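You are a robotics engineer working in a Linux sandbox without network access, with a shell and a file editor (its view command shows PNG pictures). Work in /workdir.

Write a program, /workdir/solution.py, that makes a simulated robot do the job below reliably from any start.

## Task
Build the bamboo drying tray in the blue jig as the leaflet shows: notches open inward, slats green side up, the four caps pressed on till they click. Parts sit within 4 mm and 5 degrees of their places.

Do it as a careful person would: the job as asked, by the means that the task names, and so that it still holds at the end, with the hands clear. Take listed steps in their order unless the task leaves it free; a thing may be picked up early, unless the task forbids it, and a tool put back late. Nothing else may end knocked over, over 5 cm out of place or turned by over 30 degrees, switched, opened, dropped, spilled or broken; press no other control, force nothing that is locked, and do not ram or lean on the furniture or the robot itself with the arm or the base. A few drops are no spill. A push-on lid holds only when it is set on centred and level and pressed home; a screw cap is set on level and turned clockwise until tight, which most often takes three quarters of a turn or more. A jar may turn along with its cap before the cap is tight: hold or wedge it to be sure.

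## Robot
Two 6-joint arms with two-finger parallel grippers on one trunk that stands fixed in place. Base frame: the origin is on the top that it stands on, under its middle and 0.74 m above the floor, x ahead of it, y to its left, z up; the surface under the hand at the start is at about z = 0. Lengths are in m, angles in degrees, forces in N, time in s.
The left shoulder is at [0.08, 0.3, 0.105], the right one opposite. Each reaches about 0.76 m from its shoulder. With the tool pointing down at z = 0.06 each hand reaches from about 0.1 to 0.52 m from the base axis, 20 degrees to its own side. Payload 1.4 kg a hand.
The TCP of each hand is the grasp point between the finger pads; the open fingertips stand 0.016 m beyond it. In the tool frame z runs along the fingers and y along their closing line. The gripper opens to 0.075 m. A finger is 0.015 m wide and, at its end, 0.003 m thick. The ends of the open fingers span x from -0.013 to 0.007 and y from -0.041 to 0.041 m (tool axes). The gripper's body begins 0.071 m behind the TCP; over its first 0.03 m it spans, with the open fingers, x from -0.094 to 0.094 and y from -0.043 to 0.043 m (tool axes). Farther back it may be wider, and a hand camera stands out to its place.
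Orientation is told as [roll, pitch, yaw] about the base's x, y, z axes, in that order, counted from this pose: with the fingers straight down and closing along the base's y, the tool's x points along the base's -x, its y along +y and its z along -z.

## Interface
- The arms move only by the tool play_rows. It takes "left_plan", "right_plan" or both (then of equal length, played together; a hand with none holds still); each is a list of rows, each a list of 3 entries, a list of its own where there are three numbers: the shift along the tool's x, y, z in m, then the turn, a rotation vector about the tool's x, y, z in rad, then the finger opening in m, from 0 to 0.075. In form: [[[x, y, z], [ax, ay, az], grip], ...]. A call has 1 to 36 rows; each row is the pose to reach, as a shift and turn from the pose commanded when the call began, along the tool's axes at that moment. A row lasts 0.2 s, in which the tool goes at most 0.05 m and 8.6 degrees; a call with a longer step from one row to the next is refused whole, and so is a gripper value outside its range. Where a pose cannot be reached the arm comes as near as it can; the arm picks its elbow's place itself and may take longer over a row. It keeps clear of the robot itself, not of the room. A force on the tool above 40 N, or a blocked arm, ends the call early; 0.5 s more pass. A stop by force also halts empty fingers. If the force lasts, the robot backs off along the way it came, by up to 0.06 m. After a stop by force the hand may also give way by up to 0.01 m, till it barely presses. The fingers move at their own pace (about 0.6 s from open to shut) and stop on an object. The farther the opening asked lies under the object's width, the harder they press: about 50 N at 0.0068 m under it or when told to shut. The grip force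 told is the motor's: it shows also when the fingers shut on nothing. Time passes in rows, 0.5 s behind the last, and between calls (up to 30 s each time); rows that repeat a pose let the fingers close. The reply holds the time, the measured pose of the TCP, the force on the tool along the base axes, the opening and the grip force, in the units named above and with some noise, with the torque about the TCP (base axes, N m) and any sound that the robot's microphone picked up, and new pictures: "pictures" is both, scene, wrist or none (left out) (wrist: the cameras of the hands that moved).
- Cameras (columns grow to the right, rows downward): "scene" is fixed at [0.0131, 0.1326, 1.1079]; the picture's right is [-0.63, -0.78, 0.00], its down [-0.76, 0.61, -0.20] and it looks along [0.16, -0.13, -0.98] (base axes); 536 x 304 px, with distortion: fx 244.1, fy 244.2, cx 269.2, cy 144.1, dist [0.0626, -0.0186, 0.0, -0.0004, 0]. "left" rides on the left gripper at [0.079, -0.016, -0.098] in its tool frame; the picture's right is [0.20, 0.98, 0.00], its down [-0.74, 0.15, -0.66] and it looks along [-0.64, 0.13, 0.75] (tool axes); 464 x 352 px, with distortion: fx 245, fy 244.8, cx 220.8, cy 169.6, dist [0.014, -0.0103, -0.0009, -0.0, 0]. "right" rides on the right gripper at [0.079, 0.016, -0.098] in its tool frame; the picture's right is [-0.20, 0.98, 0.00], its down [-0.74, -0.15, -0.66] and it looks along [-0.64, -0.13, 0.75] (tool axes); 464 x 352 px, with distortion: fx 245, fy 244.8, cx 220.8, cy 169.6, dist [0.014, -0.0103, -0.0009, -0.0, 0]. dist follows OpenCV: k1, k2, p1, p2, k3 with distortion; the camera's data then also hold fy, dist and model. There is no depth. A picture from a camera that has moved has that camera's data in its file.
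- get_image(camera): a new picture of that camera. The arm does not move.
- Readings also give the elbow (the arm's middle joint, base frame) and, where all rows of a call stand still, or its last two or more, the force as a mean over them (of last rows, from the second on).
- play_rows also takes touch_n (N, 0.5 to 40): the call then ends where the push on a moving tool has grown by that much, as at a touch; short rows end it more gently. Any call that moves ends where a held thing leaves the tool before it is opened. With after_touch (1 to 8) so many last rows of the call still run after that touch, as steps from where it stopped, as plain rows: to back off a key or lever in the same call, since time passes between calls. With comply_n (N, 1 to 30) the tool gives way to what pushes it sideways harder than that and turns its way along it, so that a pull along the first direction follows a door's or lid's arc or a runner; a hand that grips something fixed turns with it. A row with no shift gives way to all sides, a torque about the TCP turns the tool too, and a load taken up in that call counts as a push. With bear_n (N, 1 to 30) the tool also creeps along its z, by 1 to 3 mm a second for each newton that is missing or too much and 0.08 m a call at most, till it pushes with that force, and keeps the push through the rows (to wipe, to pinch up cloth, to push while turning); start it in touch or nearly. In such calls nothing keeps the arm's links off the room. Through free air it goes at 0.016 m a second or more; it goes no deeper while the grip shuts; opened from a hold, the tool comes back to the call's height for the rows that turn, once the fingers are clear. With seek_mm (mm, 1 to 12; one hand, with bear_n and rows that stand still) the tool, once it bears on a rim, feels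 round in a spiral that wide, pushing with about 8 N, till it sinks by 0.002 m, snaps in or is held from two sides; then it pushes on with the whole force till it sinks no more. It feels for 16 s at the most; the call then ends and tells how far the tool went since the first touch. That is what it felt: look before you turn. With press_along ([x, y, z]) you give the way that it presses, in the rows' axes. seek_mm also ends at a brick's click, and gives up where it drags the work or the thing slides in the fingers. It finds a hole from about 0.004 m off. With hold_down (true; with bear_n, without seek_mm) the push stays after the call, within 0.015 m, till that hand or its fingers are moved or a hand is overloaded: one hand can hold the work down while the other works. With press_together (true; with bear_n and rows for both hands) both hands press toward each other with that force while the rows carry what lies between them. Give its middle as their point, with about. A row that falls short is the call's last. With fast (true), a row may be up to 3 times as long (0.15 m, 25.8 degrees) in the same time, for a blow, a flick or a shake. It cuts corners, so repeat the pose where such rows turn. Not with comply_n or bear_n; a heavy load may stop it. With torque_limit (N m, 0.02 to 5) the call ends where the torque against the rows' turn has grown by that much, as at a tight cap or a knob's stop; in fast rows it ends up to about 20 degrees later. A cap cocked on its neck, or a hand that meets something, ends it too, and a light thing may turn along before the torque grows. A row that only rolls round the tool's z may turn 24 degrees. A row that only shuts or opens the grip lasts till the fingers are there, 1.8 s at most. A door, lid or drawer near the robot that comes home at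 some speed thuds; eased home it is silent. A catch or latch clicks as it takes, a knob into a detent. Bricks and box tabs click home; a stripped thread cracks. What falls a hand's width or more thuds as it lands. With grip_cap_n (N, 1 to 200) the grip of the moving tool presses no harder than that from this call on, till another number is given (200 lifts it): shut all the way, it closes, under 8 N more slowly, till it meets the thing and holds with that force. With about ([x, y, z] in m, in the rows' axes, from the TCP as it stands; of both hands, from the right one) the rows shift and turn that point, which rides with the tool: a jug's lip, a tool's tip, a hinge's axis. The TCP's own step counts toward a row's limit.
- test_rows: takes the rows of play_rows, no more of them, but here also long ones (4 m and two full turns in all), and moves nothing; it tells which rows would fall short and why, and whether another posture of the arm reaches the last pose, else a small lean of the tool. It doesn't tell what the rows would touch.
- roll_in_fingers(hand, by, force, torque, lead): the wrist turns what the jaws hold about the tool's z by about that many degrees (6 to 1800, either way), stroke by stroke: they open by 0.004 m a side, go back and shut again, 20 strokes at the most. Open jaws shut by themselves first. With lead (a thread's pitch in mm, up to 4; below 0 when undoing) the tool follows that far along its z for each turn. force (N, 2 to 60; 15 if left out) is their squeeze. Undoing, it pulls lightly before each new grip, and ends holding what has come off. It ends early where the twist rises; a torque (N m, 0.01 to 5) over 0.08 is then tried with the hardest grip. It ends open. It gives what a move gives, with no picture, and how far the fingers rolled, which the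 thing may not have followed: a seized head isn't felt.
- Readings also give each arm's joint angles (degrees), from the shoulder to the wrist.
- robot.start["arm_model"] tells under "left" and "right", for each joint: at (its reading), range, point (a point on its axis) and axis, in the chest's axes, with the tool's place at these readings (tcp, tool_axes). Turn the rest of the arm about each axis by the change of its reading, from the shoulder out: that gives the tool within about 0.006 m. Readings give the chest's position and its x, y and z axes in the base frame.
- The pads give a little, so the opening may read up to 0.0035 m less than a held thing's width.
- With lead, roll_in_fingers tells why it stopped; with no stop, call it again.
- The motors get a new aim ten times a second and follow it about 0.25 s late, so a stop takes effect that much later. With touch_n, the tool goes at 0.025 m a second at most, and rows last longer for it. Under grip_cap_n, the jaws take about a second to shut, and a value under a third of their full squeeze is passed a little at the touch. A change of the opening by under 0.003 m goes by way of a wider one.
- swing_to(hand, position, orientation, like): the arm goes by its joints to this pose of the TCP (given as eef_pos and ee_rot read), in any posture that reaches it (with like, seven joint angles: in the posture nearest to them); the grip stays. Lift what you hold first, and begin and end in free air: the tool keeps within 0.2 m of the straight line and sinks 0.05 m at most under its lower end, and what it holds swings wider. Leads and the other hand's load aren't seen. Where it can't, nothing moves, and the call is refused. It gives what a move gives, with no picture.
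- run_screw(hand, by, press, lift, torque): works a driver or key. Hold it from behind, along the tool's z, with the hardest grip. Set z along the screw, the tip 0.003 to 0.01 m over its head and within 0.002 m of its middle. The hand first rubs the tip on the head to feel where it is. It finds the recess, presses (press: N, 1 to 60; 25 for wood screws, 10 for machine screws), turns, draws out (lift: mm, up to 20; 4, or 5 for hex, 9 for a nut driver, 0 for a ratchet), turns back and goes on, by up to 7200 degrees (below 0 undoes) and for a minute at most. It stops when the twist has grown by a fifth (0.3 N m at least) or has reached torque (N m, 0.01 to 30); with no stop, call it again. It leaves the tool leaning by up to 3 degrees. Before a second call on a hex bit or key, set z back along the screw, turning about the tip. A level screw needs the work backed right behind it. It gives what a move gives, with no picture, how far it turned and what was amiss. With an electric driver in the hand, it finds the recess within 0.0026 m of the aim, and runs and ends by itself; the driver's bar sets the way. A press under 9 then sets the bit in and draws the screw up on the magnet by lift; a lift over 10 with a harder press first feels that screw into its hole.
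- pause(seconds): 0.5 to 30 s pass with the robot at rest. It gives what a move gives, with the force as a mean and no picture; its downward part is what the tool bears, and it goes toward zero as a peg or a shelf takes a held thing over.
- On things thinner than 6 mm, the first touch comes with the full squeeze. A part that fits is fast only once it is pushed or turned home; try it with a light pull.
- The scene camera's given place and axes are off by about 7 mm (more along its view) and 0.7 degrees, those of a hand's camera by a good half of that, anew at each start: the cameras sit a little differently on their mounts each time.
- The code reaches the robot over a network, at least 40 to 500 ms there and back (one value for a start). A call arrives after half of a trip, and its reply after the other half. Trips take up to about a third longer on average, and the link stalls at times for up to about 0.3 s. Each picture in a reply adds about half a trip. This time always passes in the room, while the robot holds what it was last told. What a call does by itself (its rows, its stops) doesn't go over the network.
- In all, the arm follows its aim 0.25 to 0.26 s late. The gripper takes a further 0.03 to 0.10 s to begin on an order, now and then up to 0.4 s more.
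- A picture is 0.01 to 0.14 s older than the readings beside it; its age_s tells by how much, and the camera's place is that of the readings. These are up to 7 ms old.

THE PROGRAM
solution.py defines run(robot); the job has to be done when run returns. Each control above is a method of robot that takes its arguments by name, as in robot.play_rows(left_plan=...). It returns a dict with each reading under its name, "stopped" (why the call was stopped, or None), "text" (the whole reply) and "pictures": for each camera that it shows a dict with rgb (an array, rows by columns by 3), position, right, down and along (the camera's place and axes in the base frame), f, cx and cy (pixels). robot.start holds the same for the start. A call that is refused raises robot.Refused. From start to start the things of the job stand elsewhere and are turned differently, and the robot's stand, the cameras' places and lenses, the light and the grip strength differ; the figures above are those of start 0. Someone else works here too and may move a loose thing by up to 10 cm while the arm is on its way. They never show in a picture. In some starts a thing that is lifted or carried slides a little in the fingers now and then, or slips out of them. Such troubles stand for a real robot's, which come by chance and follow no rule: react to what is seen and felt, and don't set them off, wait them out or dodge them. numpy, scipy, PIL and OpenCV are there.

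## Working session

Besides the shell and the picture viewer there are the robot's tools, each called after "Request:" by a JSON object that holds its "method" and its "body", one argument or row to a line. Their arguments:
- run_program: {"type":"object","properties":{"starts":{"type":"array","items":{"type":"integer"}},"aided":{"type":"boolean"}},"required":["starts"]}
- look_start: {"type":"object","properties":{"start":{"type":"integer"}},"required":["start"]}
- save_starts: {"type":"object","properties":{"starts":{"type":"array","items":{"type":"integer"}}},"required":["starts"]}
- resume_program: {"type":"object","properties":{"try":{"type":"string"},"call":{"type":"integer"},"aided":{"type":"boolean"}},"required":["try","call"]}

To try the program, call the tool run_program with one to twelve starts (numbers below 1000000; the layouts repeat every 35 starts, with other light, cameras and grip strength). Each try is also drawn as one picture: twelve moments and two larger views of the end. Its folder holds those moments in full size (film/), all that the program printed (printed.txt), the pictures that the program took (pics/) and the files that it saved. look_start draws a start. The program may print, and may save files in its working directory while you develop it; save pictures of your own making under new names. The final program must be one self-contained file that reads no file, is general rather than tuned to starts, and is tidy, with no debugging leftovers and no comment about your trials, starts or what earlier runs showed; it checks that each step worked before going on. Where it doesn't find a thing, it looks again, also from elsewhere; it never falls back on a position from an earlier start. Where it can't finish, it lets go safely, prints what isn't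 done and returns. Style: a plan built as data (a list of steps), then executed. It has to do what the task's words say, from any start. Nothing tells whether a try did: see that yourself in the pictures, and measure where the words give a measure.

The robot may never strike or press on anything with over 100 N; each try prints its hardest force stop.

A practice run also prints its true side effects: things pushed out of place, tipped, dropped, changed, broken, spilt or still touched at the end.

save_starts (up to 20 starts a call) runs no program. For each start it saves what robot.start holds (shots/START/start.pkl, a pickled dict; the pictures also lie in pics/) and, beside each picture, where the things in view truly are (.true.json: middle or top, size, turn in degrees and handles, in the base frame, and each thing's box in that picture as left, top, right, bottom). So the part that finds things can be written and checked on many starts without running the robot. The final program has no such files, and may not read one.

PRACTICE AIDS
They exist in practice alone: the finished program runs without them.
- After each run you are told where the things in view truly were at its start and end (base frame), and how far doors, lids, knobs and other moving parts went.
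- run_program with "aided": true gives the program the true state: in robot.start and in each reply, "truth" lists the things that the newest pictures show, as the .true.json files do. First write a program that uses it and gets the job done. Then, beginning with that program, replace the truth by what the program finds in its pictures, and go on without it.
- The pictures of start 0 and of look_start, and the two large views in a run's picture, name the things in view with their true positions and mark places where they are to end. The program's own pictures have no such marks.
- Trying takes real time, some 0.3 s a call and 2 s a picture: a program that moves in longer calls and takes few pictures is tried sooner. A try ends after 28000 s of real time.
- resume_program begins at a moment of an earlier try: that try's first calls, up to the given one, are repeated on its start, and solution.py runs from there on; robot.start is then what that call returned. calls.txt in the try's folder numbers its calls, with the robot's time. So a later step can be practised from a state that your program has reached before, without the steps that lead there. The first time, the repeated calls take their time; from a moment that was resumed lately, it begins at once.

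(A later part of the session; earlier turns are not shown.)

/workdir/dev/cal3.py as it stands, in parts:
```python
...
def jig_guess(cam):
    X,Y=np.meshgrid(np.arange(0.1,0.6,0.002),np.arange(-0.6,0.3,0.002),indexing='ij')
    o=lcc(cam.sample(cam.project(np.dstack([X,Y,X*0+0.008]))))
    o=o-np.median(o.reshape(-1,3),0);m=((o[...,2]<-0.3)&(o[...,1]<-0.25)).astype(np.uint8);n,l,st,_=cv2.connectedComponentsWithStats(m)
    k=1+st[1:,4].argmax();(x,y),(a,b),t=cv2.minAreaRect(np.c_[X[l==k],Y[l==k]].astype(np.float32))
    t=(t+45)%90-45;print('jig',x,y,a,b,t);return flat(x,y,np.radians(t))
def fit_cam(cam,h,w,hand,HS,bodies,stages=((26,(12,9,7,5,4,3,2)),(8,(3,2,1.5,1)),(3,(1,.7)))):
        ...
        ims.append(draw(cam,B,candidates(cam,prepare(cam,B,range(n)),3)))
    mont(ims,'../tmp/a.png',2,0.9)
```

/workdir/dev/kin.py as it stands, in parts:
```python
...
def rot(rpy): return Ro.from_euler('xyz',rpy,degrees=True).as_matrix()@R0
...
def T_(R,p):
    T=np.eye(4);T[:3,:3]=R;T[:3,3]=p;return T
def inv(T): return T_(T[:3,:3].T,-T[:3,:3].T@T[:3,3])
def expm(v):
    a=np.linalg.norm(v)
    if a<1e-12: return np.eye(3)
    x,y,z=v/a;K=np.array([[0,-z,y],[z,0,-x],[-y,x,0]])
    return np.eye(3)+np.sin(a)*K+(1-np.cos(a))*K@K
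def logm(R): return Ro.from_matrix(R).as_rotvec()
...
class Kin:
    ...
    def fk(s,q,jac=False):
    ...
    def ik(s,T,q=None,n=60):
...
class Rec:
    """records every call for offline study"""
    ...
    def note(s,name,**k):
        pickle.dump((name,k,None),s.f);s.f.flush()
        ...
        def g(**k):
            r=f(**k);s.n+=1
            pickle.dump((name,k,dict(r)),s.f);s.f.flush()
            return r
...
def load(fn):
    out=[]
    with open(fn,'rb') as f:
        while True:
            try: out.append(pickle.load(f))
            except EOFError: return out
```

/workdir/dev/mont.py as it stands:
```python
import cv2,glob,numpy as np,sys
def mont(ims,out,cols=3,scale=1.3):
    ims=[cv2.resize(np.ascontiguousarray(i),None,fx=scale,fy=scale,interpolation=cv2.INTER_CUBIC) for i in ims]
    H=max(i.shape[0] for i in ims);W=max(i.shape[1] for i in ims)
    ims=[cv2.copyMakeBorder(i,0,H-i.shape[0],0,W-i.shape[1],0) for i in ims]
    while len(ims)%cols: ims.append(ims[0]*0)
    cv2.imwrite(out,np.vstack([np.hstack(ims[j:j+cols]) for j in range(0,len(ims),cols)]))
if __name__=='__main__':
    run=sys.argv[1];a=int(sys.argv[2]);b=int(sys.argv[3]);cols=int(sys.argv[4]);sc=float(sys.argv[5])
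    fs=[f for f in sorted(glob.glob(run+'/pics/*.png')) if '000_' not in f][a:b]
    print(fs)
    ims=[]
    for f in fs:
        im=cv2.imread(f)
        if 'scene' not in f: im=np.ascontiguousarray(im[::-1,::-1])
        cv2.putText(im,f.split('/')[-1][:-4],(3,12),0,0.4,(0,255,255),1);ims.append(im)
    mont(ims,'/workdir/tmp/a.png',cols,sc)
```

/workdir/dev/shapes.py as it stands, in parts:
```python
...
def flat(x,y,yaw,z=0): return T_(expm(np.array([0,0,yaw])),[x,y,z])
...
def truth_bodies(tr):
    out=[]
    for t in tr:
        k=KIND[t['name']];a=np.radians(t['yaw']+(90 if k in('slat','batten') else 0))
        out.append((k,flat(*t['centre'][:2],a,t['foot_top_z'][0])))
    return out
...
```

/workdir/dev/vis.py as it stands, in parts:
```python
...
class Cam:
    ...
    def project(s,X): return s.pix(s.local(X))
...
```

```bash
cd /workdir; cat > solution.py <<'E'
import sys; sys.path.insert(0,'/workdir/dev')
from kin import *
def run(robot):
    robot=Rec(robot)
    for h,s in(('right',-1),('left',1)):
        K=Kin(robot.start,h)
        p=[0.33,s*0.15,0.10];rpy=[0,-10,-s*20]
        robot.swing_to(hand=h,position=p,orientation=rpy)
        C=[T_(rot(rpy),p)];q0=K.ik(C[0])[0]
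        def play(qs,tag):
            rows=[]
            for q in qs:
                D=inv(C[0])@K.fk(q);rows.append([D[:3,3].tolist(),logm(D[:3,:3]).tolist(),0.075])
            robot.note('cmd',h=h,q=qs[-1],tag=tag)
            r=robot.play_rows(**{h+'_plan':rows});C[0]=K.fk(qs[-1]);return r
        for k in range(6): play([q0],'still')
        amp=np.radians([0.5,0.8,0.5,0.8,0.8,0.8])*[1,1,-1,1,1,1]
        rng=np.random.default_rng(0)
        for A,n,rep in((0,1,1),(1,10,1),(1,20,1),(1.5,20,1),(1,10,2),(1,16,2),(1,8,3)):
            for k in range(8):
                q=q0+np.radians(rng.uniform(-1,1,6))
                play([q]+[q+amp*A*(-1)**i*(1-i/n) for i in range(n) for _ in range(rep)]+[q],'dith %s %s %s'%(A,n,rep))
        for A,n in((2,1),(2,3),(2,8),(2,20),(-2,1),(-2,3),(-2,8),(-2,20)):
            for k in range(8):
                q=q0+np.radians(rng.uniform(-1,1,6))
                play([q]+[q+amp*A]*3+[q+amp*A*(1-(i+1)/n) for i in range(n)],'appr %s %s'%(A,n))
        robot.swing_to(hand=h,position=[0.33,s*0.3,0.12],orientation=[0,0,0])
E
cat > dev/fr2.py <<'E'
from kin import *
import sys
np.set_printoptions(linewidth=200,suppress=True,precision=2)
for run in sys.argv[1:]:
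  L=load(run+'/log.pkl');K={h:Kin(L[0][2],h) for h in('left','right')};acc={}
  for (n,k,_),(n2,k2,r) in zip(L,L[1:]):
    if n=='cmd':
        h=k['h'];q=np.array(r[h+'_joint angles'])[J];T=T_(rot(r[h+'_ee_rot']),r[h+'_eef_pos'])
        C=K[h].fk(k['q']);acc.setdefault((h,k['tag']),[]).append(np.r_[np.degrees(k['q'])-q,(C[:3,3]-T[:3,3])*1000,np.degrees(logm(C[:3,:3]@T[:3,:3].T))])
  for k,a in acc.items():
    a=np.array(a);print('%-5s %-13s'%k,'mean',a.mean(0)[:9],'sd',a.std(0))
E
```

```text
(no output)
```

Request:
{"method": "run_program", "body": {
  "starts": [1],
  "aided": true
}}

```text
start 1: the program ran to its end; ended at 988 s after 256 calls; force stops 0; side effects: none; picture: runs/008_start1/film.png
truly, at the start (base frame, m): pinned foot batten middle [0.473, 0.016, 0.028], turned -5.0 degrees; notched rail middle [0.4, -0.203, 0.009], turned -2.0 degrees; brown cover strip middle [0.379, -0.314, 0.005], turned 1.0 degrees; pinned foot batten middle [0.528, 0.011, 0.028], turned 0.0 degrees; notched rail middle [0.39, -0.257, 0.009], turned -3.0 degrees; brown cover strip middle [0.363, -0.36, 0.005], turned -2.0 degrees; green bamboo slat middle [0.229, 0.254, 0.005], turned -1.0 degrees; green bamboo slat middle [0.279, 0.289, 0.005], turned -9.0 degrees; green bamboo slat middle [0.33, 0.253, 0.005], turned -2.0 degrees; green bamboo slat middle [0.365, 0.263, 0.005], turned -1.0 degrees; green bamboo slat middle [0.422, 0.253, 0.005], turned -2.0 degrees; green bamboo slat middle [0.141, 0.217, 0.005], turned -173.0 degrees; green bamboo slat middle [0.608, 0.128, 0.005], turned 174.0 degrees; green bamboo slat middle [0.502, 0.268, 0.005], turned 17.0 degrees; green bamboo slat middle [0.614, 0.377, 0.005], turned 126.0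 degrees; bamboo pin cap middle [0.696, -0.232, 0.01], turned -121.0 degrees
truly, at the end (base frame, m): pinned foot batten middle [0.473, 0.016, 0.028], turned -5.0 degrees; notched rail middle [0.4, -0.203, 0.009], turned -2.0 degrees; brown cover strip middle [0.379, -0.314, 0.005], turned 1.0 degrees; pinned foot batten middle [0.528, 0.011, 0.028], turned 0.0 degrees; notched rail middle [0.39, -0.257, 0.009], turned -3.0 degrees; brown cover strip middle [0.363, -0.36, 0.005], turned -2.0 degrees; green bamboo slat middle [0.229, 0.254, 0.005], turned -1.0 degrees; green bamboo slat middle [0.279, 0.289, 0.005], turned -9.0 degrees; green bamboo slat middle [0.33, 0.253, 0.005], turned -2.0 degrees; green bamboo slat middle [0.365, 0.263, 0.005], turned -1.0 degrees; green bamboo slat middle [0.422, 0.253, 0.005], turned -2.0 degrees; green bamboo slat middle [0.141, 0.217, 0.005], turned -173.0 degrees; green bamboo slat middle [0.608, 0.128, 0.005], turned 174.0 degrees; green bamboo slat middle [0.502, 0.268, 0.005], turned 17.0 degrees; green bamboo slat middle [0.614, 0.377, 0.005], turned 126.0 degrees; bamboo pin cap middle [0.696, -0.232, 0.01], turned -121.0 degrees
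```

```bash
cd /workdir; python3 dev/fr2.py runs/008_start1
```

```text
right still         mean [ 0.09 -0.54  0.2   0.    0.41  0.18 -0.62 -1.28  1.87] sd [0.   0.   0.05 0.   0.   0.04 0.07 0.04 0.05 0.03 0.01 0.04]
right dith 0 1 1    mean [ 0.16 -0.35  0.07 -0.22  0.06  0.26  0.15  0.93  1.52] sd [0.16 0.48 0.45 0.12 0.28 0.29 1.8  1.35 3.2  0.41 0.65 0.28]
right dith 1 10 1   mean [-0.02 -0.   -0.07 -0.08 -0.04  0.03  0.4  -0.1   0.33] sd [0.08 0.06 0.14 0.18 0.07 0.11 0.45 0.68 0.58 0.12 0.17 0.12]
right dith 1 20 1   mean [-0.04 -0.02 -0.04 -0.05  0.04  0.09  0.3  -0.39  0.13] sd [0.07 0.07 0.09 0.08 0.07 0.09 0.31 0.42 0.41 0.09 0.12 0.13]
right dith 1.5 20 1 mean [ 0.   -0.05 -0.01 -0.08  0.02  0.01  0.17 -0.1   0.17] sd [0.09 0.14 0.14 0.15 0.06 0.17 0.46 0.44 0.65 0.09 0.11 0.15]
right dith 1 10 2   mean [ 0.02  0.   -0.05 -0.02 -0.01  0.12  0.15 -0.09  0.16] sd [0.07 0.15 0.21 0.15 0.09 0.1  0.7  0.31 0.4  0.09 0.07 0.13]
right dith 1 16 2   mean [-0.01 -0.03 -0.13  0.05 -0.01  0.01  0.35 -0.15  0.63] sd [0.08 0.14 0.13 0.12 0.06 0.1  0.64 0.6  0.45 0.1  0.1  0.14]
right dith 1 8 3    mean [ 0.01 -0.01 -0.08  0.06 -0.02  0.01  0.07 -0.03  0.37] sd [0.06 0.11 0.13 0.14 0.07 0.07 0.63 0.4  0.59 0.09 0.12 0.11]
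right appr 2 1      mean [-0.31 -0.62  0.28 -0.21 -0.35 -0.38  0.03 -1.41  1.91] sd [0.1  0.15 0.2  0.1  0.05 0.16 0.77 0.53 0.17 0.04 0.07 0.13]
right appr 2 3      mean [-0.15 -0.58  0.19 -0.24 -0.39 -0.24  0.05 -0.08  2.04] sd [0.07 0.16 0.19 0.21 0.1  0.08 0.56 0.52 0.71 0.12 0.13 0.08]
right appr 2 8      mean [-0.12 -0.58  0.22 -0.22 -0.32 -0.22 -0.26 -0.18  2.02] sd [0.1  0.14 0.2  0.23 0.06 0.09 0.23 0.47 0.44 0.1  0.2  0.15]
right appr 2 20     mean [-0.19 -0.64  0.31 -0.31 -0.51 -0.27 -0.2  -0.07  1.92] sd [0.07 0.21 0.13 0.1  0.08 0.1  0.26 0.47 0.67 0.15 0.18 0.09]
right appr -2 1     mean [ 0.34  0.66 -0.55  0.35  0.23  0.41  0.19  1.53 -0.95] sd [0.11 0.15 0.16 0.16 0.08 0.15 0.5  0.69 0.34 0.06 0.09 0.14]
right appr -2 3     mean [ 0.17  0.58 -0.54  0.31  0.28  0.38  0.85  0.69 -0.51] sd [0.09 0.18 0.21 0.17 0.08 0.12 0.45 0.64 0.49 0.11 0.17 0.09]
right appr -2 8     mean [ 0.24  0.59 -0.59  0.37  0.37  0.33  0.7   0.82 -0.4 ] sd [0.18 0.11 0.17 0.15 0.23 0.2  0.58 0.6  0.38 0.2  0.09 0.07]
right appr -2 20    mean [ 0.27  0.52 -0.44  0.16  0.51  0.36  1.    0.65 -0.82] sd [0.11 0.06 0.1  0.17 0.18 0.11 0.5  0.37 0.43 0.2  0.11 0.08]
left  still         mean [-0.07 -0.38  0.12  0.08  0.4  -0.06 -0.    1.83  1.17] sd [0.   0.   0.   0.   0.   0.05 0.06 0.05 0.05 0.   0.   0.  ]
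left  dith 0 1 1    mean [-0.05  0.03 -0.19 -0.16  0.05  0.01  1.62 -0.57  0.92] sd [0.23 0.49 0.48 0.22 0.2  0.24 2.01 1.67 3.11 0.41 0.65 0.23]
left  dith 1 10 1   mean [-0.05 -0.05 -0.08 -0.03  0.03 -0.04  0.51 -0.12  0.65] sd [0.09 0.17 0.16 0.08 0.03 0.06 0.32 0.65 0.84 0.09 0.13 0.07]
left  dith 1 20 1   mean [ 0.   -0.09 -0.01 -0.11  0.09  0.06  0.5  -0.11  0.54] sd [0.05 0.04 0.1  0.17 0.04 0.09 0.64 0.39 0.33 0.09 0.15 0.1 ]
left  dith 1.5 20 1 mean [ 0.03 -0.07  0.01 -0.15  0.08  0.12  0.48 -0.39  0.32] sd [0.06 0.09 0.14 0.14 0.1  0.12 0.69 0.15 0.32 0.06 0.14 0.16]
left  dith 1 10 2   mean [ 0.03 -0.04 -0.07  0.11 -0.01  0.08 -0.31 -0.23  0.59] sd [0.05 0.06 0.14 0.15 0.07 0.09 0.69 0.31 0.59 0.08 0.11 0.05]
left  dith 1 16 2   mean [-0.02 -0.14 -0.05  0.    0.04 -0.02  0.34  0.02  0.92] sd [0.06 0.07 0.13 0.15 0.06 0.08 0.36 0.48 0.42 0.12 0.1  0.13]
left  dith 1 8 3    mean [ 0.02 -0.08 -0.01 -0.07 -0.   -0.07  0.18 -0.37  0.47] sd [0.07 0.07 0.1  0.12 0.08 0.1  0.67 0.44 0.43 0.09 0.13 0.06]
left  appr 2 1      mean [-0.26 -0.74  0.37 -0.12 -0.33 -0.17 -0.75  0.76  2.26] sd [0.05 0.13 0.11 0.14 0.13 0.14 0.5  0.41 0.77 0.12 0.13 0.12]
left  appr 2 3      mean [-0.29 -0.84  0.47 -0.39 -0.36 -0.43  0.05  0.69  2.16] sd [0.13 0.09 0.16 0.07 0.1  0.13 0.43 0.86 0.39 0.12 0.08 0.06]
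left  appr 2 8      mean [-0.17 -0.54  0.25 -0.11 -0.37 -0.18 -0.55  0.2   1.66] sd [0.11 0.17 0.15 0.19 0.12 0.15 0.27 0.31 0.46 0.13 0.15 0.11]
left  appr 2 20     mean [-0.2  -0.72  0.42 -0.28 -0.37 -0.28 -0.58  0.3   1.81] sd [0.14 0.08 0.08 0.15 0.16 0.1  0.4  0.45 0.38 0.15 0.16 0.07]
left  appr -2 1     mean [ 0.19  0.64 -0.53  0.24  0.17  0.31  0.82 -1.46 -0.8 ] sd [0.1  0.08 0.17 0.22 0.13 0.16 0.56 0.58 0.79 0.16 0.15 0.14]
left  appr -2 3     mean [ 0.17  0.5  -0.34  0.17  0.29  0.33  0.5  -0.87 -0.94] sd [0.11 0.13 0.1  0.14 0.15 0.15 0.38 0.55 0.45 0.1  0.19 0.09]
left  appr -2 8     mean [ 0.12  0.3  -0.25  0.12  0.36  0.21  0.73 -0.35 -0.3 ] sd [0.11 0.18 0.19 0.17 0.13 0.19 0.68 0.46 0.3  0.12 0.16 0.14]
left  appr -2 20    mean [ 0.23  0.44 -0.45  0.26  0.44  0.28  0.79 -0.8  -0.01] sd [0.09 0.19 0.18 0.14 0.16 0.11 0.6  0.22 0.47 0.13 0.12 0.11]
```

```bash
cd /workdir/dev
cat > aik.py <<'E'
from kin import *
LIM=np.radians([[-148,148],[-88,118],[2,175],[-88,88],[-88,88],[-118,118]])
BASE={'left':np.array([.06,.3,.105]),'right':np.array([.06,-.3,.105])}
L1,L2,L3,BEND=.2641,.2522,.0739,np.radians(13.75)
def ik(h,T):
    x,z=T[...,:3,0],T[...,:3,2];W=T[...,:3,3]-.1663*z-.0439*x-BASE[h]
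    a=np.arctan2(W[...,1],W[...,0]);c,s=np.cos(a),np.sin(a)
    zr,zs=c*z[...,0]+s*z[...,1],c*z[...,1]-s*z[...,0];p=np.arctan2(zr,z[...,2])%(2*np.pi)
    r=np.hypot(W[...,0],W[...,1])-.02-L3*np.sin(p);u=W[...,2]-L3*np.cos(p)
    k=(r*r+u*u-L1*L1-L2*L2)/(2*L1*L2);e=np.arccos(np.clip(k,-1,1))
    q2=np.arctan2(r,u)-np.arctan2(L2*np.sin(e),L1+L2*np.cos(e));q3=e+BEND
    x0=np.stack([c*np.cos(p),s*np.cos(p),-np.sin(p)],-1)
    q=np.stack([a,q2,q3,p-q2-q3,np.arcsin(np.clip(zs,-1,1)),np.arctan2((np.cross(x0,x)*z).sum(-1),(x0*x).sum(-1))],-1)
    m=np.minimum(q-LIM[:,0],LIM[:,1]-q).min(-1)
    return q,np.minimum(m,np.where(k<1,e,1-k))
if __name__=='__main__':
    from shapes import *
    from cal3 import jig_guess
    np.set_printoptions(linewidth=200,suppress=True,precision=2)
    L=load('../runs/006_start1/log.pkl')
    for n,k,r in L[1:150:25]:
        if n=='swing_to':
            for h in BASE: print(np.degrees(ik(h,T_(rot(r[h+'_ee_rot']),r[h+'_eef_pos']))[0]),r[h+'_joint angles'])
    def G_(s,t,o,z): return T_(expm(np.array([0,0,np.pi*s]))@rot([0,-t,0]),[o,0,z])
    for i in range(35):
        st=pickle.load(open(f'../shots/{i}/start.pkl','rb'));out=[]
        print(i,end=' ');jig_guess(Cam(st['pictures']['scene']))
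        for k,T in truth_bodies(st['truth']):
            if k=='cap':
                Gs=[(t,0,flat(0,0,y)@G_(0,t,0,.016)) for t in range(-35,56,5) for y in np.radians(np.arange(0,360,15))]
            else:
                om={'slat':.05,'batten':.04,'rail':.1,'strip':.1}[k];Gs=[(t,o,G_(s,t,o,.016)) for s in(0,1) for t in range(-35,41,5) for o in np.linspace(-om,om,5)]
            TT=T@np.array([g[2] for g in Gs]);ok=np.array([ik(h,TT)[1]>.05 for h in BASE]).any(0)
            t=min([abs(g[0]) for g,o in zip(Gs,ok) if o],default=None)
            if t is None or t>25: out.append('%s(%.2f,%.2f,%d)%s'%(k,T[0,3],T[1,3],np.degrees(np.arctan2(T[1,0],T[0,0])),t))
        print('      ',*out)
E
python3 aik.py | cut -c1-260
```

```text
[-0.5  25.2  78.09 77.5  -0.41 -0.5 ] [0.5, 25.2, 0.0, 78.1, 77.5, 89.6, 0.5]
[59.51 36.88 59.16 83.26  4.7  16.97] [59.5, 37.0, 0.0, 59.0, 83.4, 85.3, 16.9]
[-20.63  -6.46 112.04  48.26  -1.99   6.89] [20.6, -6.5, 0.0, 112.1, 48.3, 88.0, -6.9]
[ 0.29  9.51 95.77 74.52 -0.7   0.09] [0.2, 9.5, 0.0, 95.7, 74.6, 90.7, 0.0]
0 jig 0.23499998450279236 -0.10500000417232513 0.2980000078678131 0.1939999908208847 0.0Traceback (most recent call last):
  File "/workdir/dev/aik.py", line 28, in <module>
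    for k,T in truth_bodies(st['truth']):
                            ~~^^^^^^^^^
KeyError: 'truth'
```

```bash
cd /workdir/dev; sed -i "s|truth_bodies(st\['truth'\])|truth_bodies(__import__('json').load(open(f'../shots/{i}/pics/000_scene.true.json'))['things'])|" aik.py; sed -i "s|print('jig',x,y,a,b,t)|print('jig %.3f %.3f %.3f %.3f %.1f'%(x,y,a,b,t),end=' ')|" cal3.py; python3 aik.py | tail -n +5| cut -c1-220
```

```text
0 jig 0.235 -0.105 0.298 0.194 0.0       
1 jig 0.335 -0.021 0.310 0.202 0.0        slat(0.61,0.13,-96)None cap(0.70,-0.23,-121)40
2 jig 0.318 -0.009 0.302 0.200 0.0        slat(0.60,0.33,-90)None
3 jig 0.350 -0.299 0.310 0.204 0.0        batten(0.60,-0.24,85)None slat(0.56,-0.04,97)35 slat(0.72,-0.01,-39)None
4 jig 0.298 -0.074 0.206 0.341 3.9       
5 jig 0.294 -0.047 0.200 0.302 0.0        slat(0.61,0.30,-107)30
6 jig 0.350 -0.014 0.201 0.306 0.7        slat(0.71,0.29,-148)40 slat(0.60,0.30,89)None
7 jig 0.339 -0.119 0.310 0.202 0.0        slat(0.60,-0.05,-84)None
8 jig 0.328 -0.197 0.204 0.310 0.0        batten(0.60,-0.20,-80)None slat(0.58,-0.01,-104)30 slat(0.71,0.14,13)None
9 jig 0.266 -0.057 0.302 0.196 0.0       
10 jig 0.341 -0.205 0.204 0.312 0.5        slat(0.61,-0.16,103)None slat(0.60,0.13,-90)None cap(0.65,-0.48,87)35
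11 jig 0.344 -0.288 0.204 0.308 0.0        slat(0.73,-0.04,-43)None
12 jig 0.339 0.001 0.206 0.310 0.0        batten(0.59,0.05,-93)None slat(0.65,0.35,-89)None
13 jig 0.339 -0.003 0.306 0.202 0.0        slat(0.61,0.20,89)None
14 jig 0.336 -0.106 0.201 0.306 0.4        slat(0.62,0.22,-82)None
15 jig 0.336 0.006 0.308 0.204 0.0        slat(0.69,0.32,-109)None slat(0.56,0.14,78)35
16 jig 0.315 -0.084 0.308 0.202 0.0        slat(0.68,0.24,-21)30
17 jig 0.293 -0.173 0.310 0.202 0.0       
18 jig 0.351 -0.021 0.302 0.198 0.0        cap(0.61,0.13,-73)30
19 jig 0.313 -0.127 0.302 0.198 0.0        slat(0.58,0.06,-91)None slat(0.67,0.20,-89)None
20 jig 0.348 -0.277 0.134 0.204 0.0        slat(0.65,0.09,-1)30
21 jig 0.328 -0.005 0.204 0.310 0.0        slat(0.66,0.38,153)30 cap(0.61,-0.05,105)35
22 jig 0.330 -0.013 0.306 0.200 0.0        slat(0.71,0.30,-58)None slat(0.61,0.32,110)30 slat(0.60,0.15,-87)35
23 jig 0.275 -0.047 0.306 0.198 0.0       
24 jig 0.327 -0.073 0.202 0.258 0.0        batten(0.58,0.00,-88)30 slat(0.68,0.22,-129)None
25 jig 0.332 -0.049 0.204 0.206 0.0        batten(0.58,-0.04,75)30
26 jig 0.280 -0.036 0.200 0.304 0.0       
27 jig 0.333 -0.001 0.203 0.310 1.0        batten(0.57,-0.01,109)30 slat(0.72,0.30,-72)None
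28 jig 0.340 -0.013 0.204 0.310 0.0        slat(0.66,0.30,-80)None cap(0.60,0.04,-114)30
29 jig 0.341 -0.004 0.308 0.202 0.0        slat(0.67,0.30,-145)30
30 jig 0.314 -0.047 0.310 0.204 0.0        slat(0.61,0.27,80)None
31 jig 0.326 -0.216 0.203 0.309 0.7        cap(0.70,-0.49,-21)50
32 jig 0.324 -0.113 0.310 0.204 0.0       
33 jig 0.326 -0.016 0.200 0.308 0.0        slat(0.65,0.30,65)None
34 jig 0.328 -0.056 0.240 0.204 0.0        cap(0.58,-0.01,-4)30
```

```bash
cd /workdir/dev; cat > rect2.py <<'E'
from shapes import *
from kin import *
from mont import mont
import sys
ims=[]
for i in map(int,sys.argv[1:]):
    st=pickle.load(open(f'../shots/{i}/start.pkl','rb'));cam=Cam(st['pictures']['scene'])
    X,Y=np.meshgrid(np.arange(0.9,-0.1,-0.0025),np.arange(0.8,-0.8,-0.0025),indexing='ij')
    im=cv2.remap(cam.rgb,*cam.project(np.dstack([X,Y,X*0+0.008])).astype(np.float32).transpose(2,0,1),cv2.INTER_CUBIC)[:,:,::-1].copy()
    for y in(.3,-.3): cv2.circle(im,(int((.8-y)/.0025),int((.9-.06)/.0025)),int(.46/.0025),(255,255,0),1)
    cv2.putText(im,str(i),(5,20),0,.7,(0,255,255),2);ims.append(im)
mont(ims,'../tmp/a.png',3,1)
E
python3 rect2.py 1 3 8 10 11 22 27 31 0
```

```text
(no output)
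```

View /workdir/tmp/a.png

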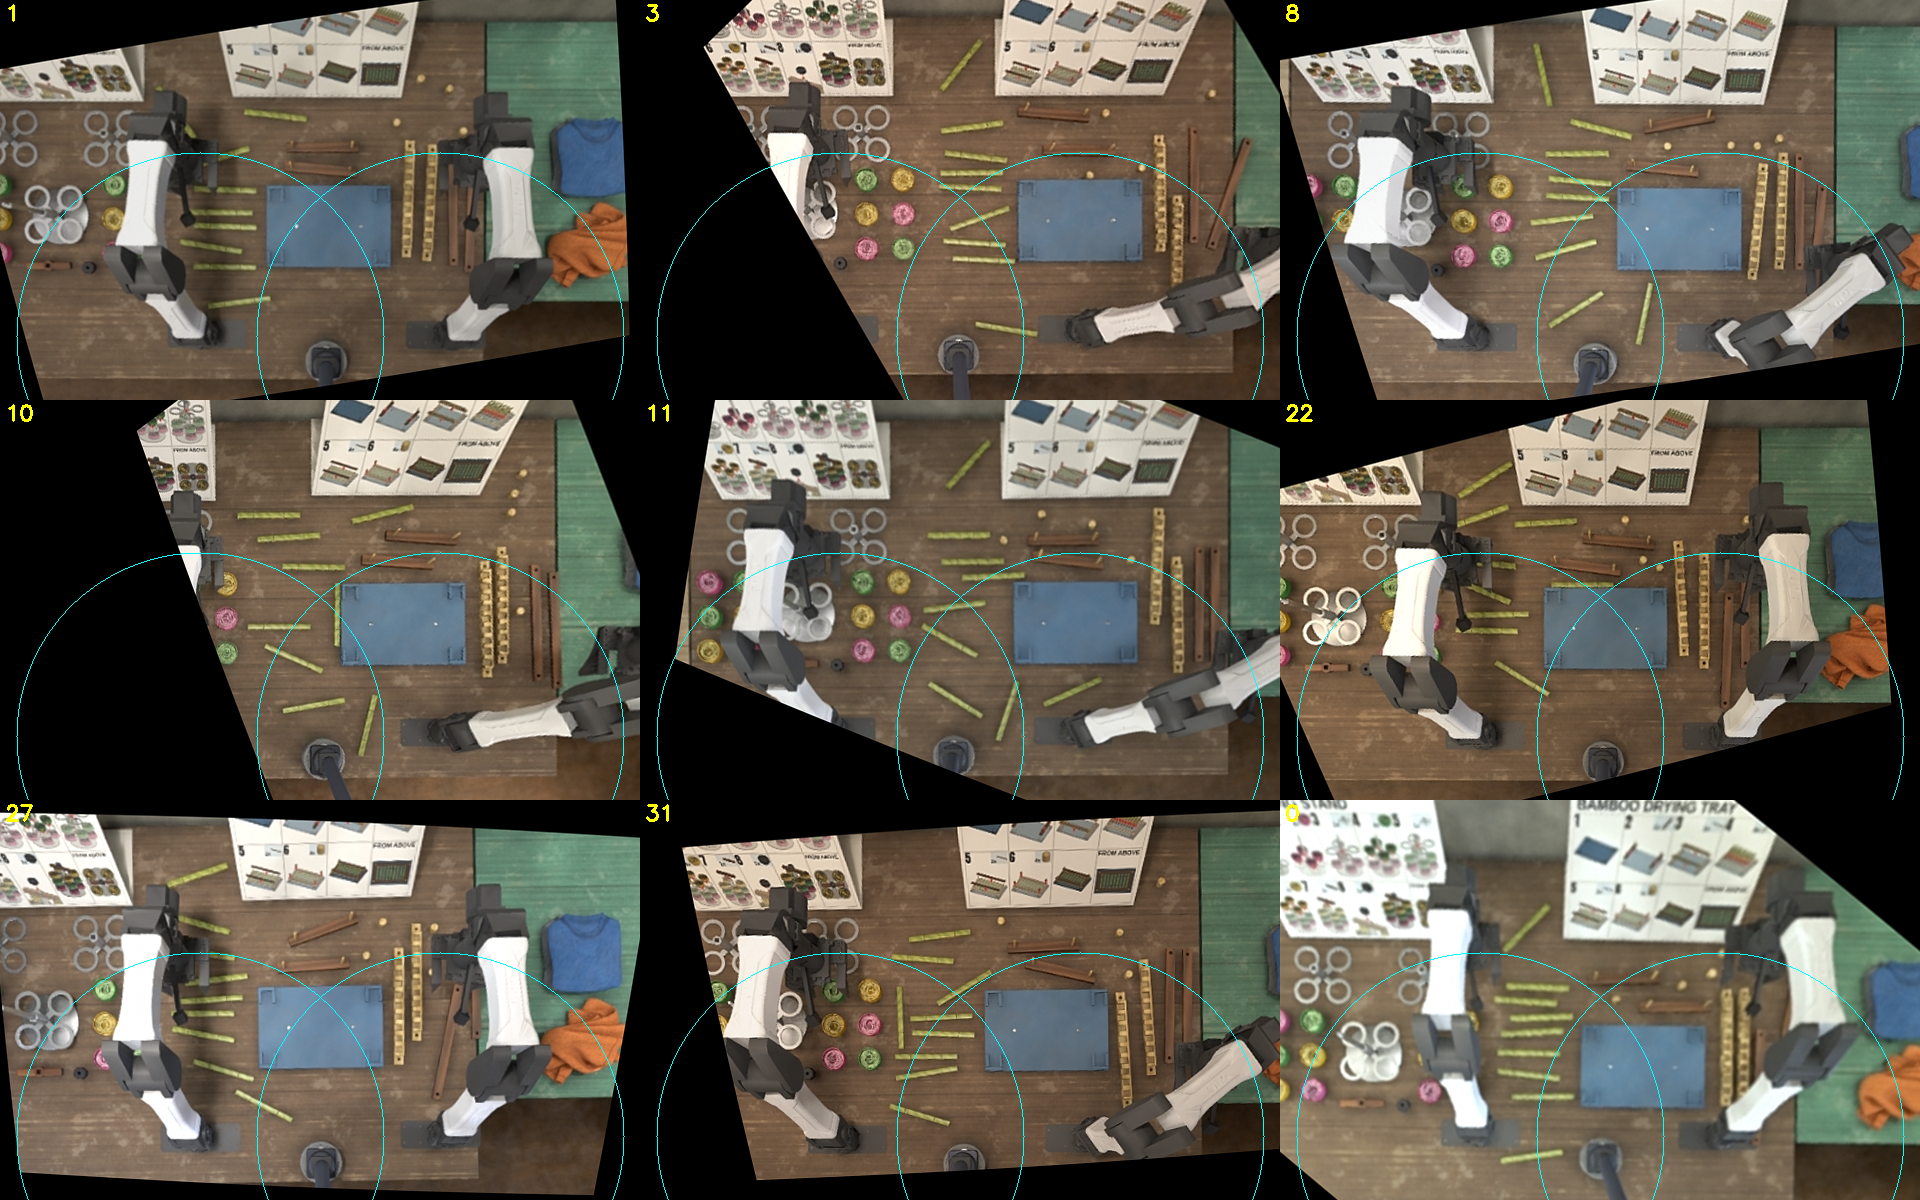

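```bash
cd /workdir/dev
python3 - <<'E'
import cv2,glob,numpy as np
from mont import mont
fs=[f for f in sorted(glob.glob('../runs/005_start1/pics/*.png')) if '000_' not in f and 'scene' not in f]
print(len(fs))
mont([cv2.imread(f)[::-1,::-1] for f in fs[:12]],'../tmp/a.png',4,1)
E
```

```text
19
```

View /workdir/tmp/a.png

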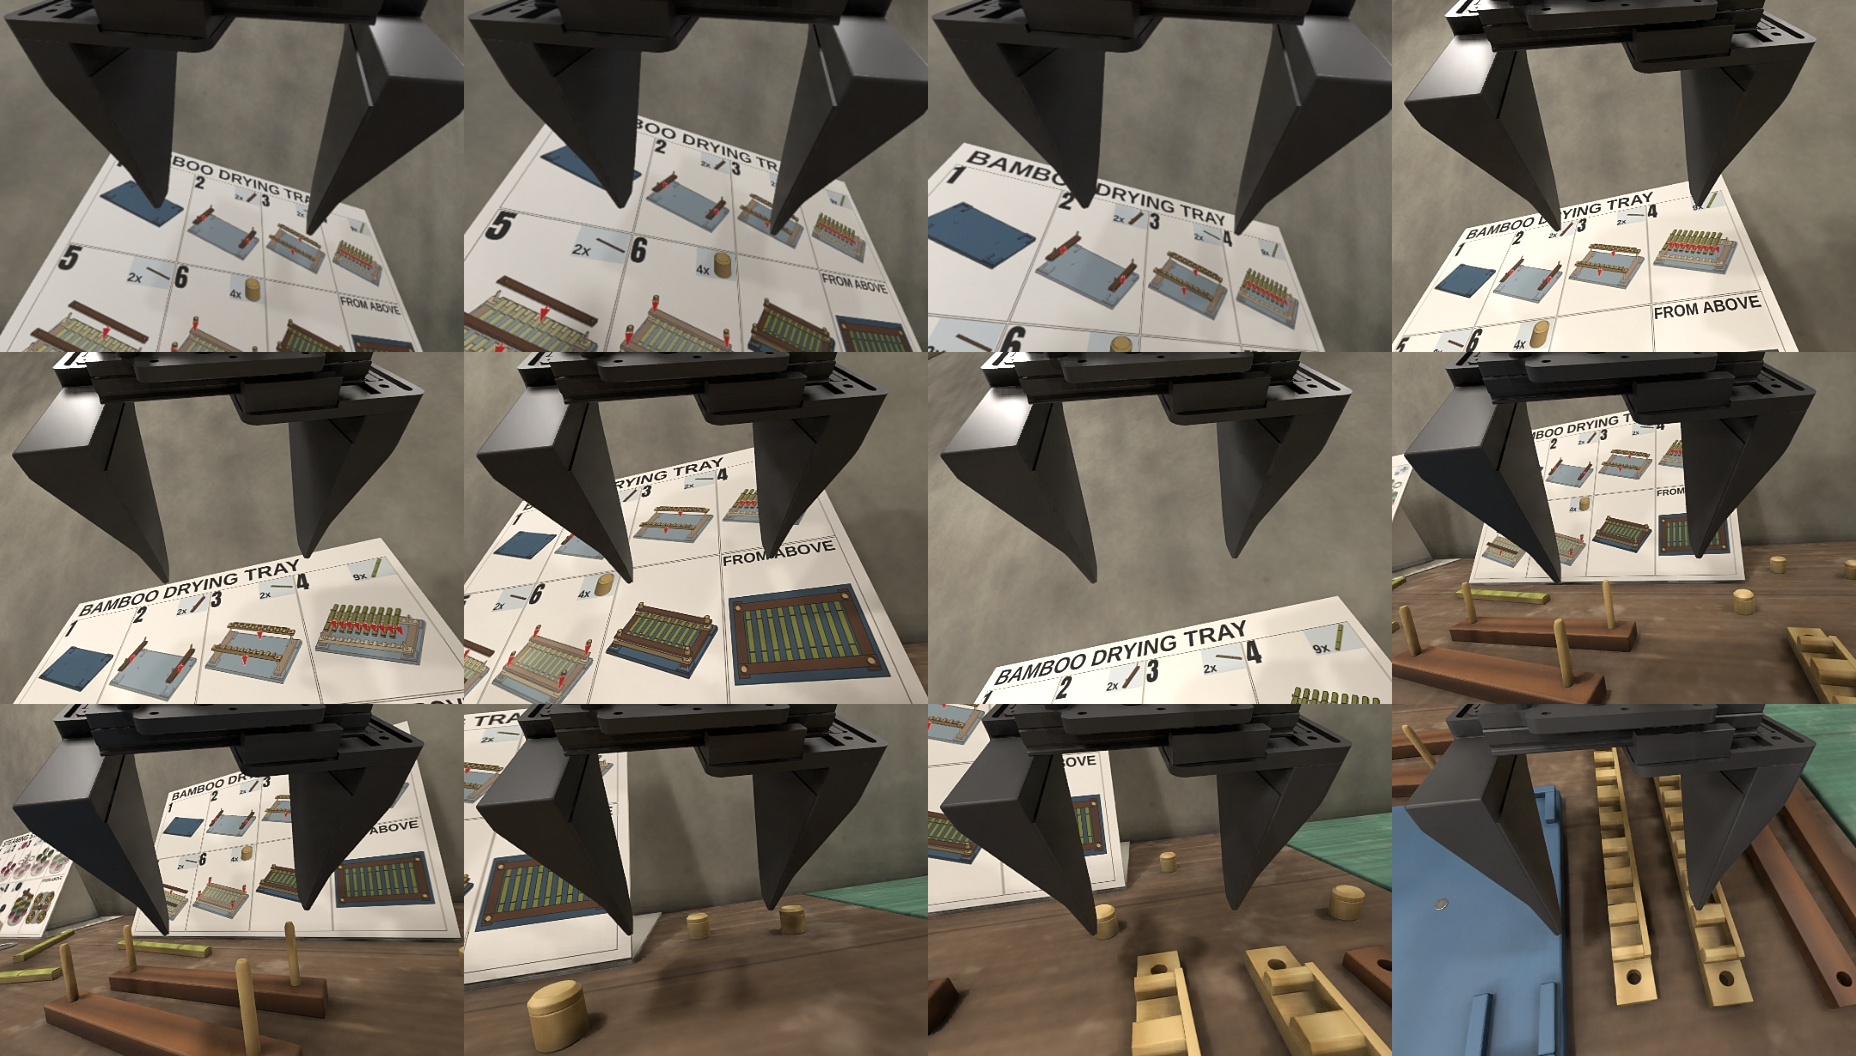

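```bash
cd /workdir/dev; python3 - <<'E'
import cv2,glob,numpy as np
from mont import mont
fs=[f for f in sorted(glob.glob('../runs/005_start1/pics/*.png')) if '000_' not in f and 'scene' not in f]
I=[cv2.imread(f)[::-1,::-1] for f in fs]
mont([I[10][222:352,190:400],I[11][200:330,190:400],I[11][222:352,0:210]]+[i[222:352,130:340] for i in I[12:18]],'../tmp/a.png',3,3)
E
```

```text
(no output)
```

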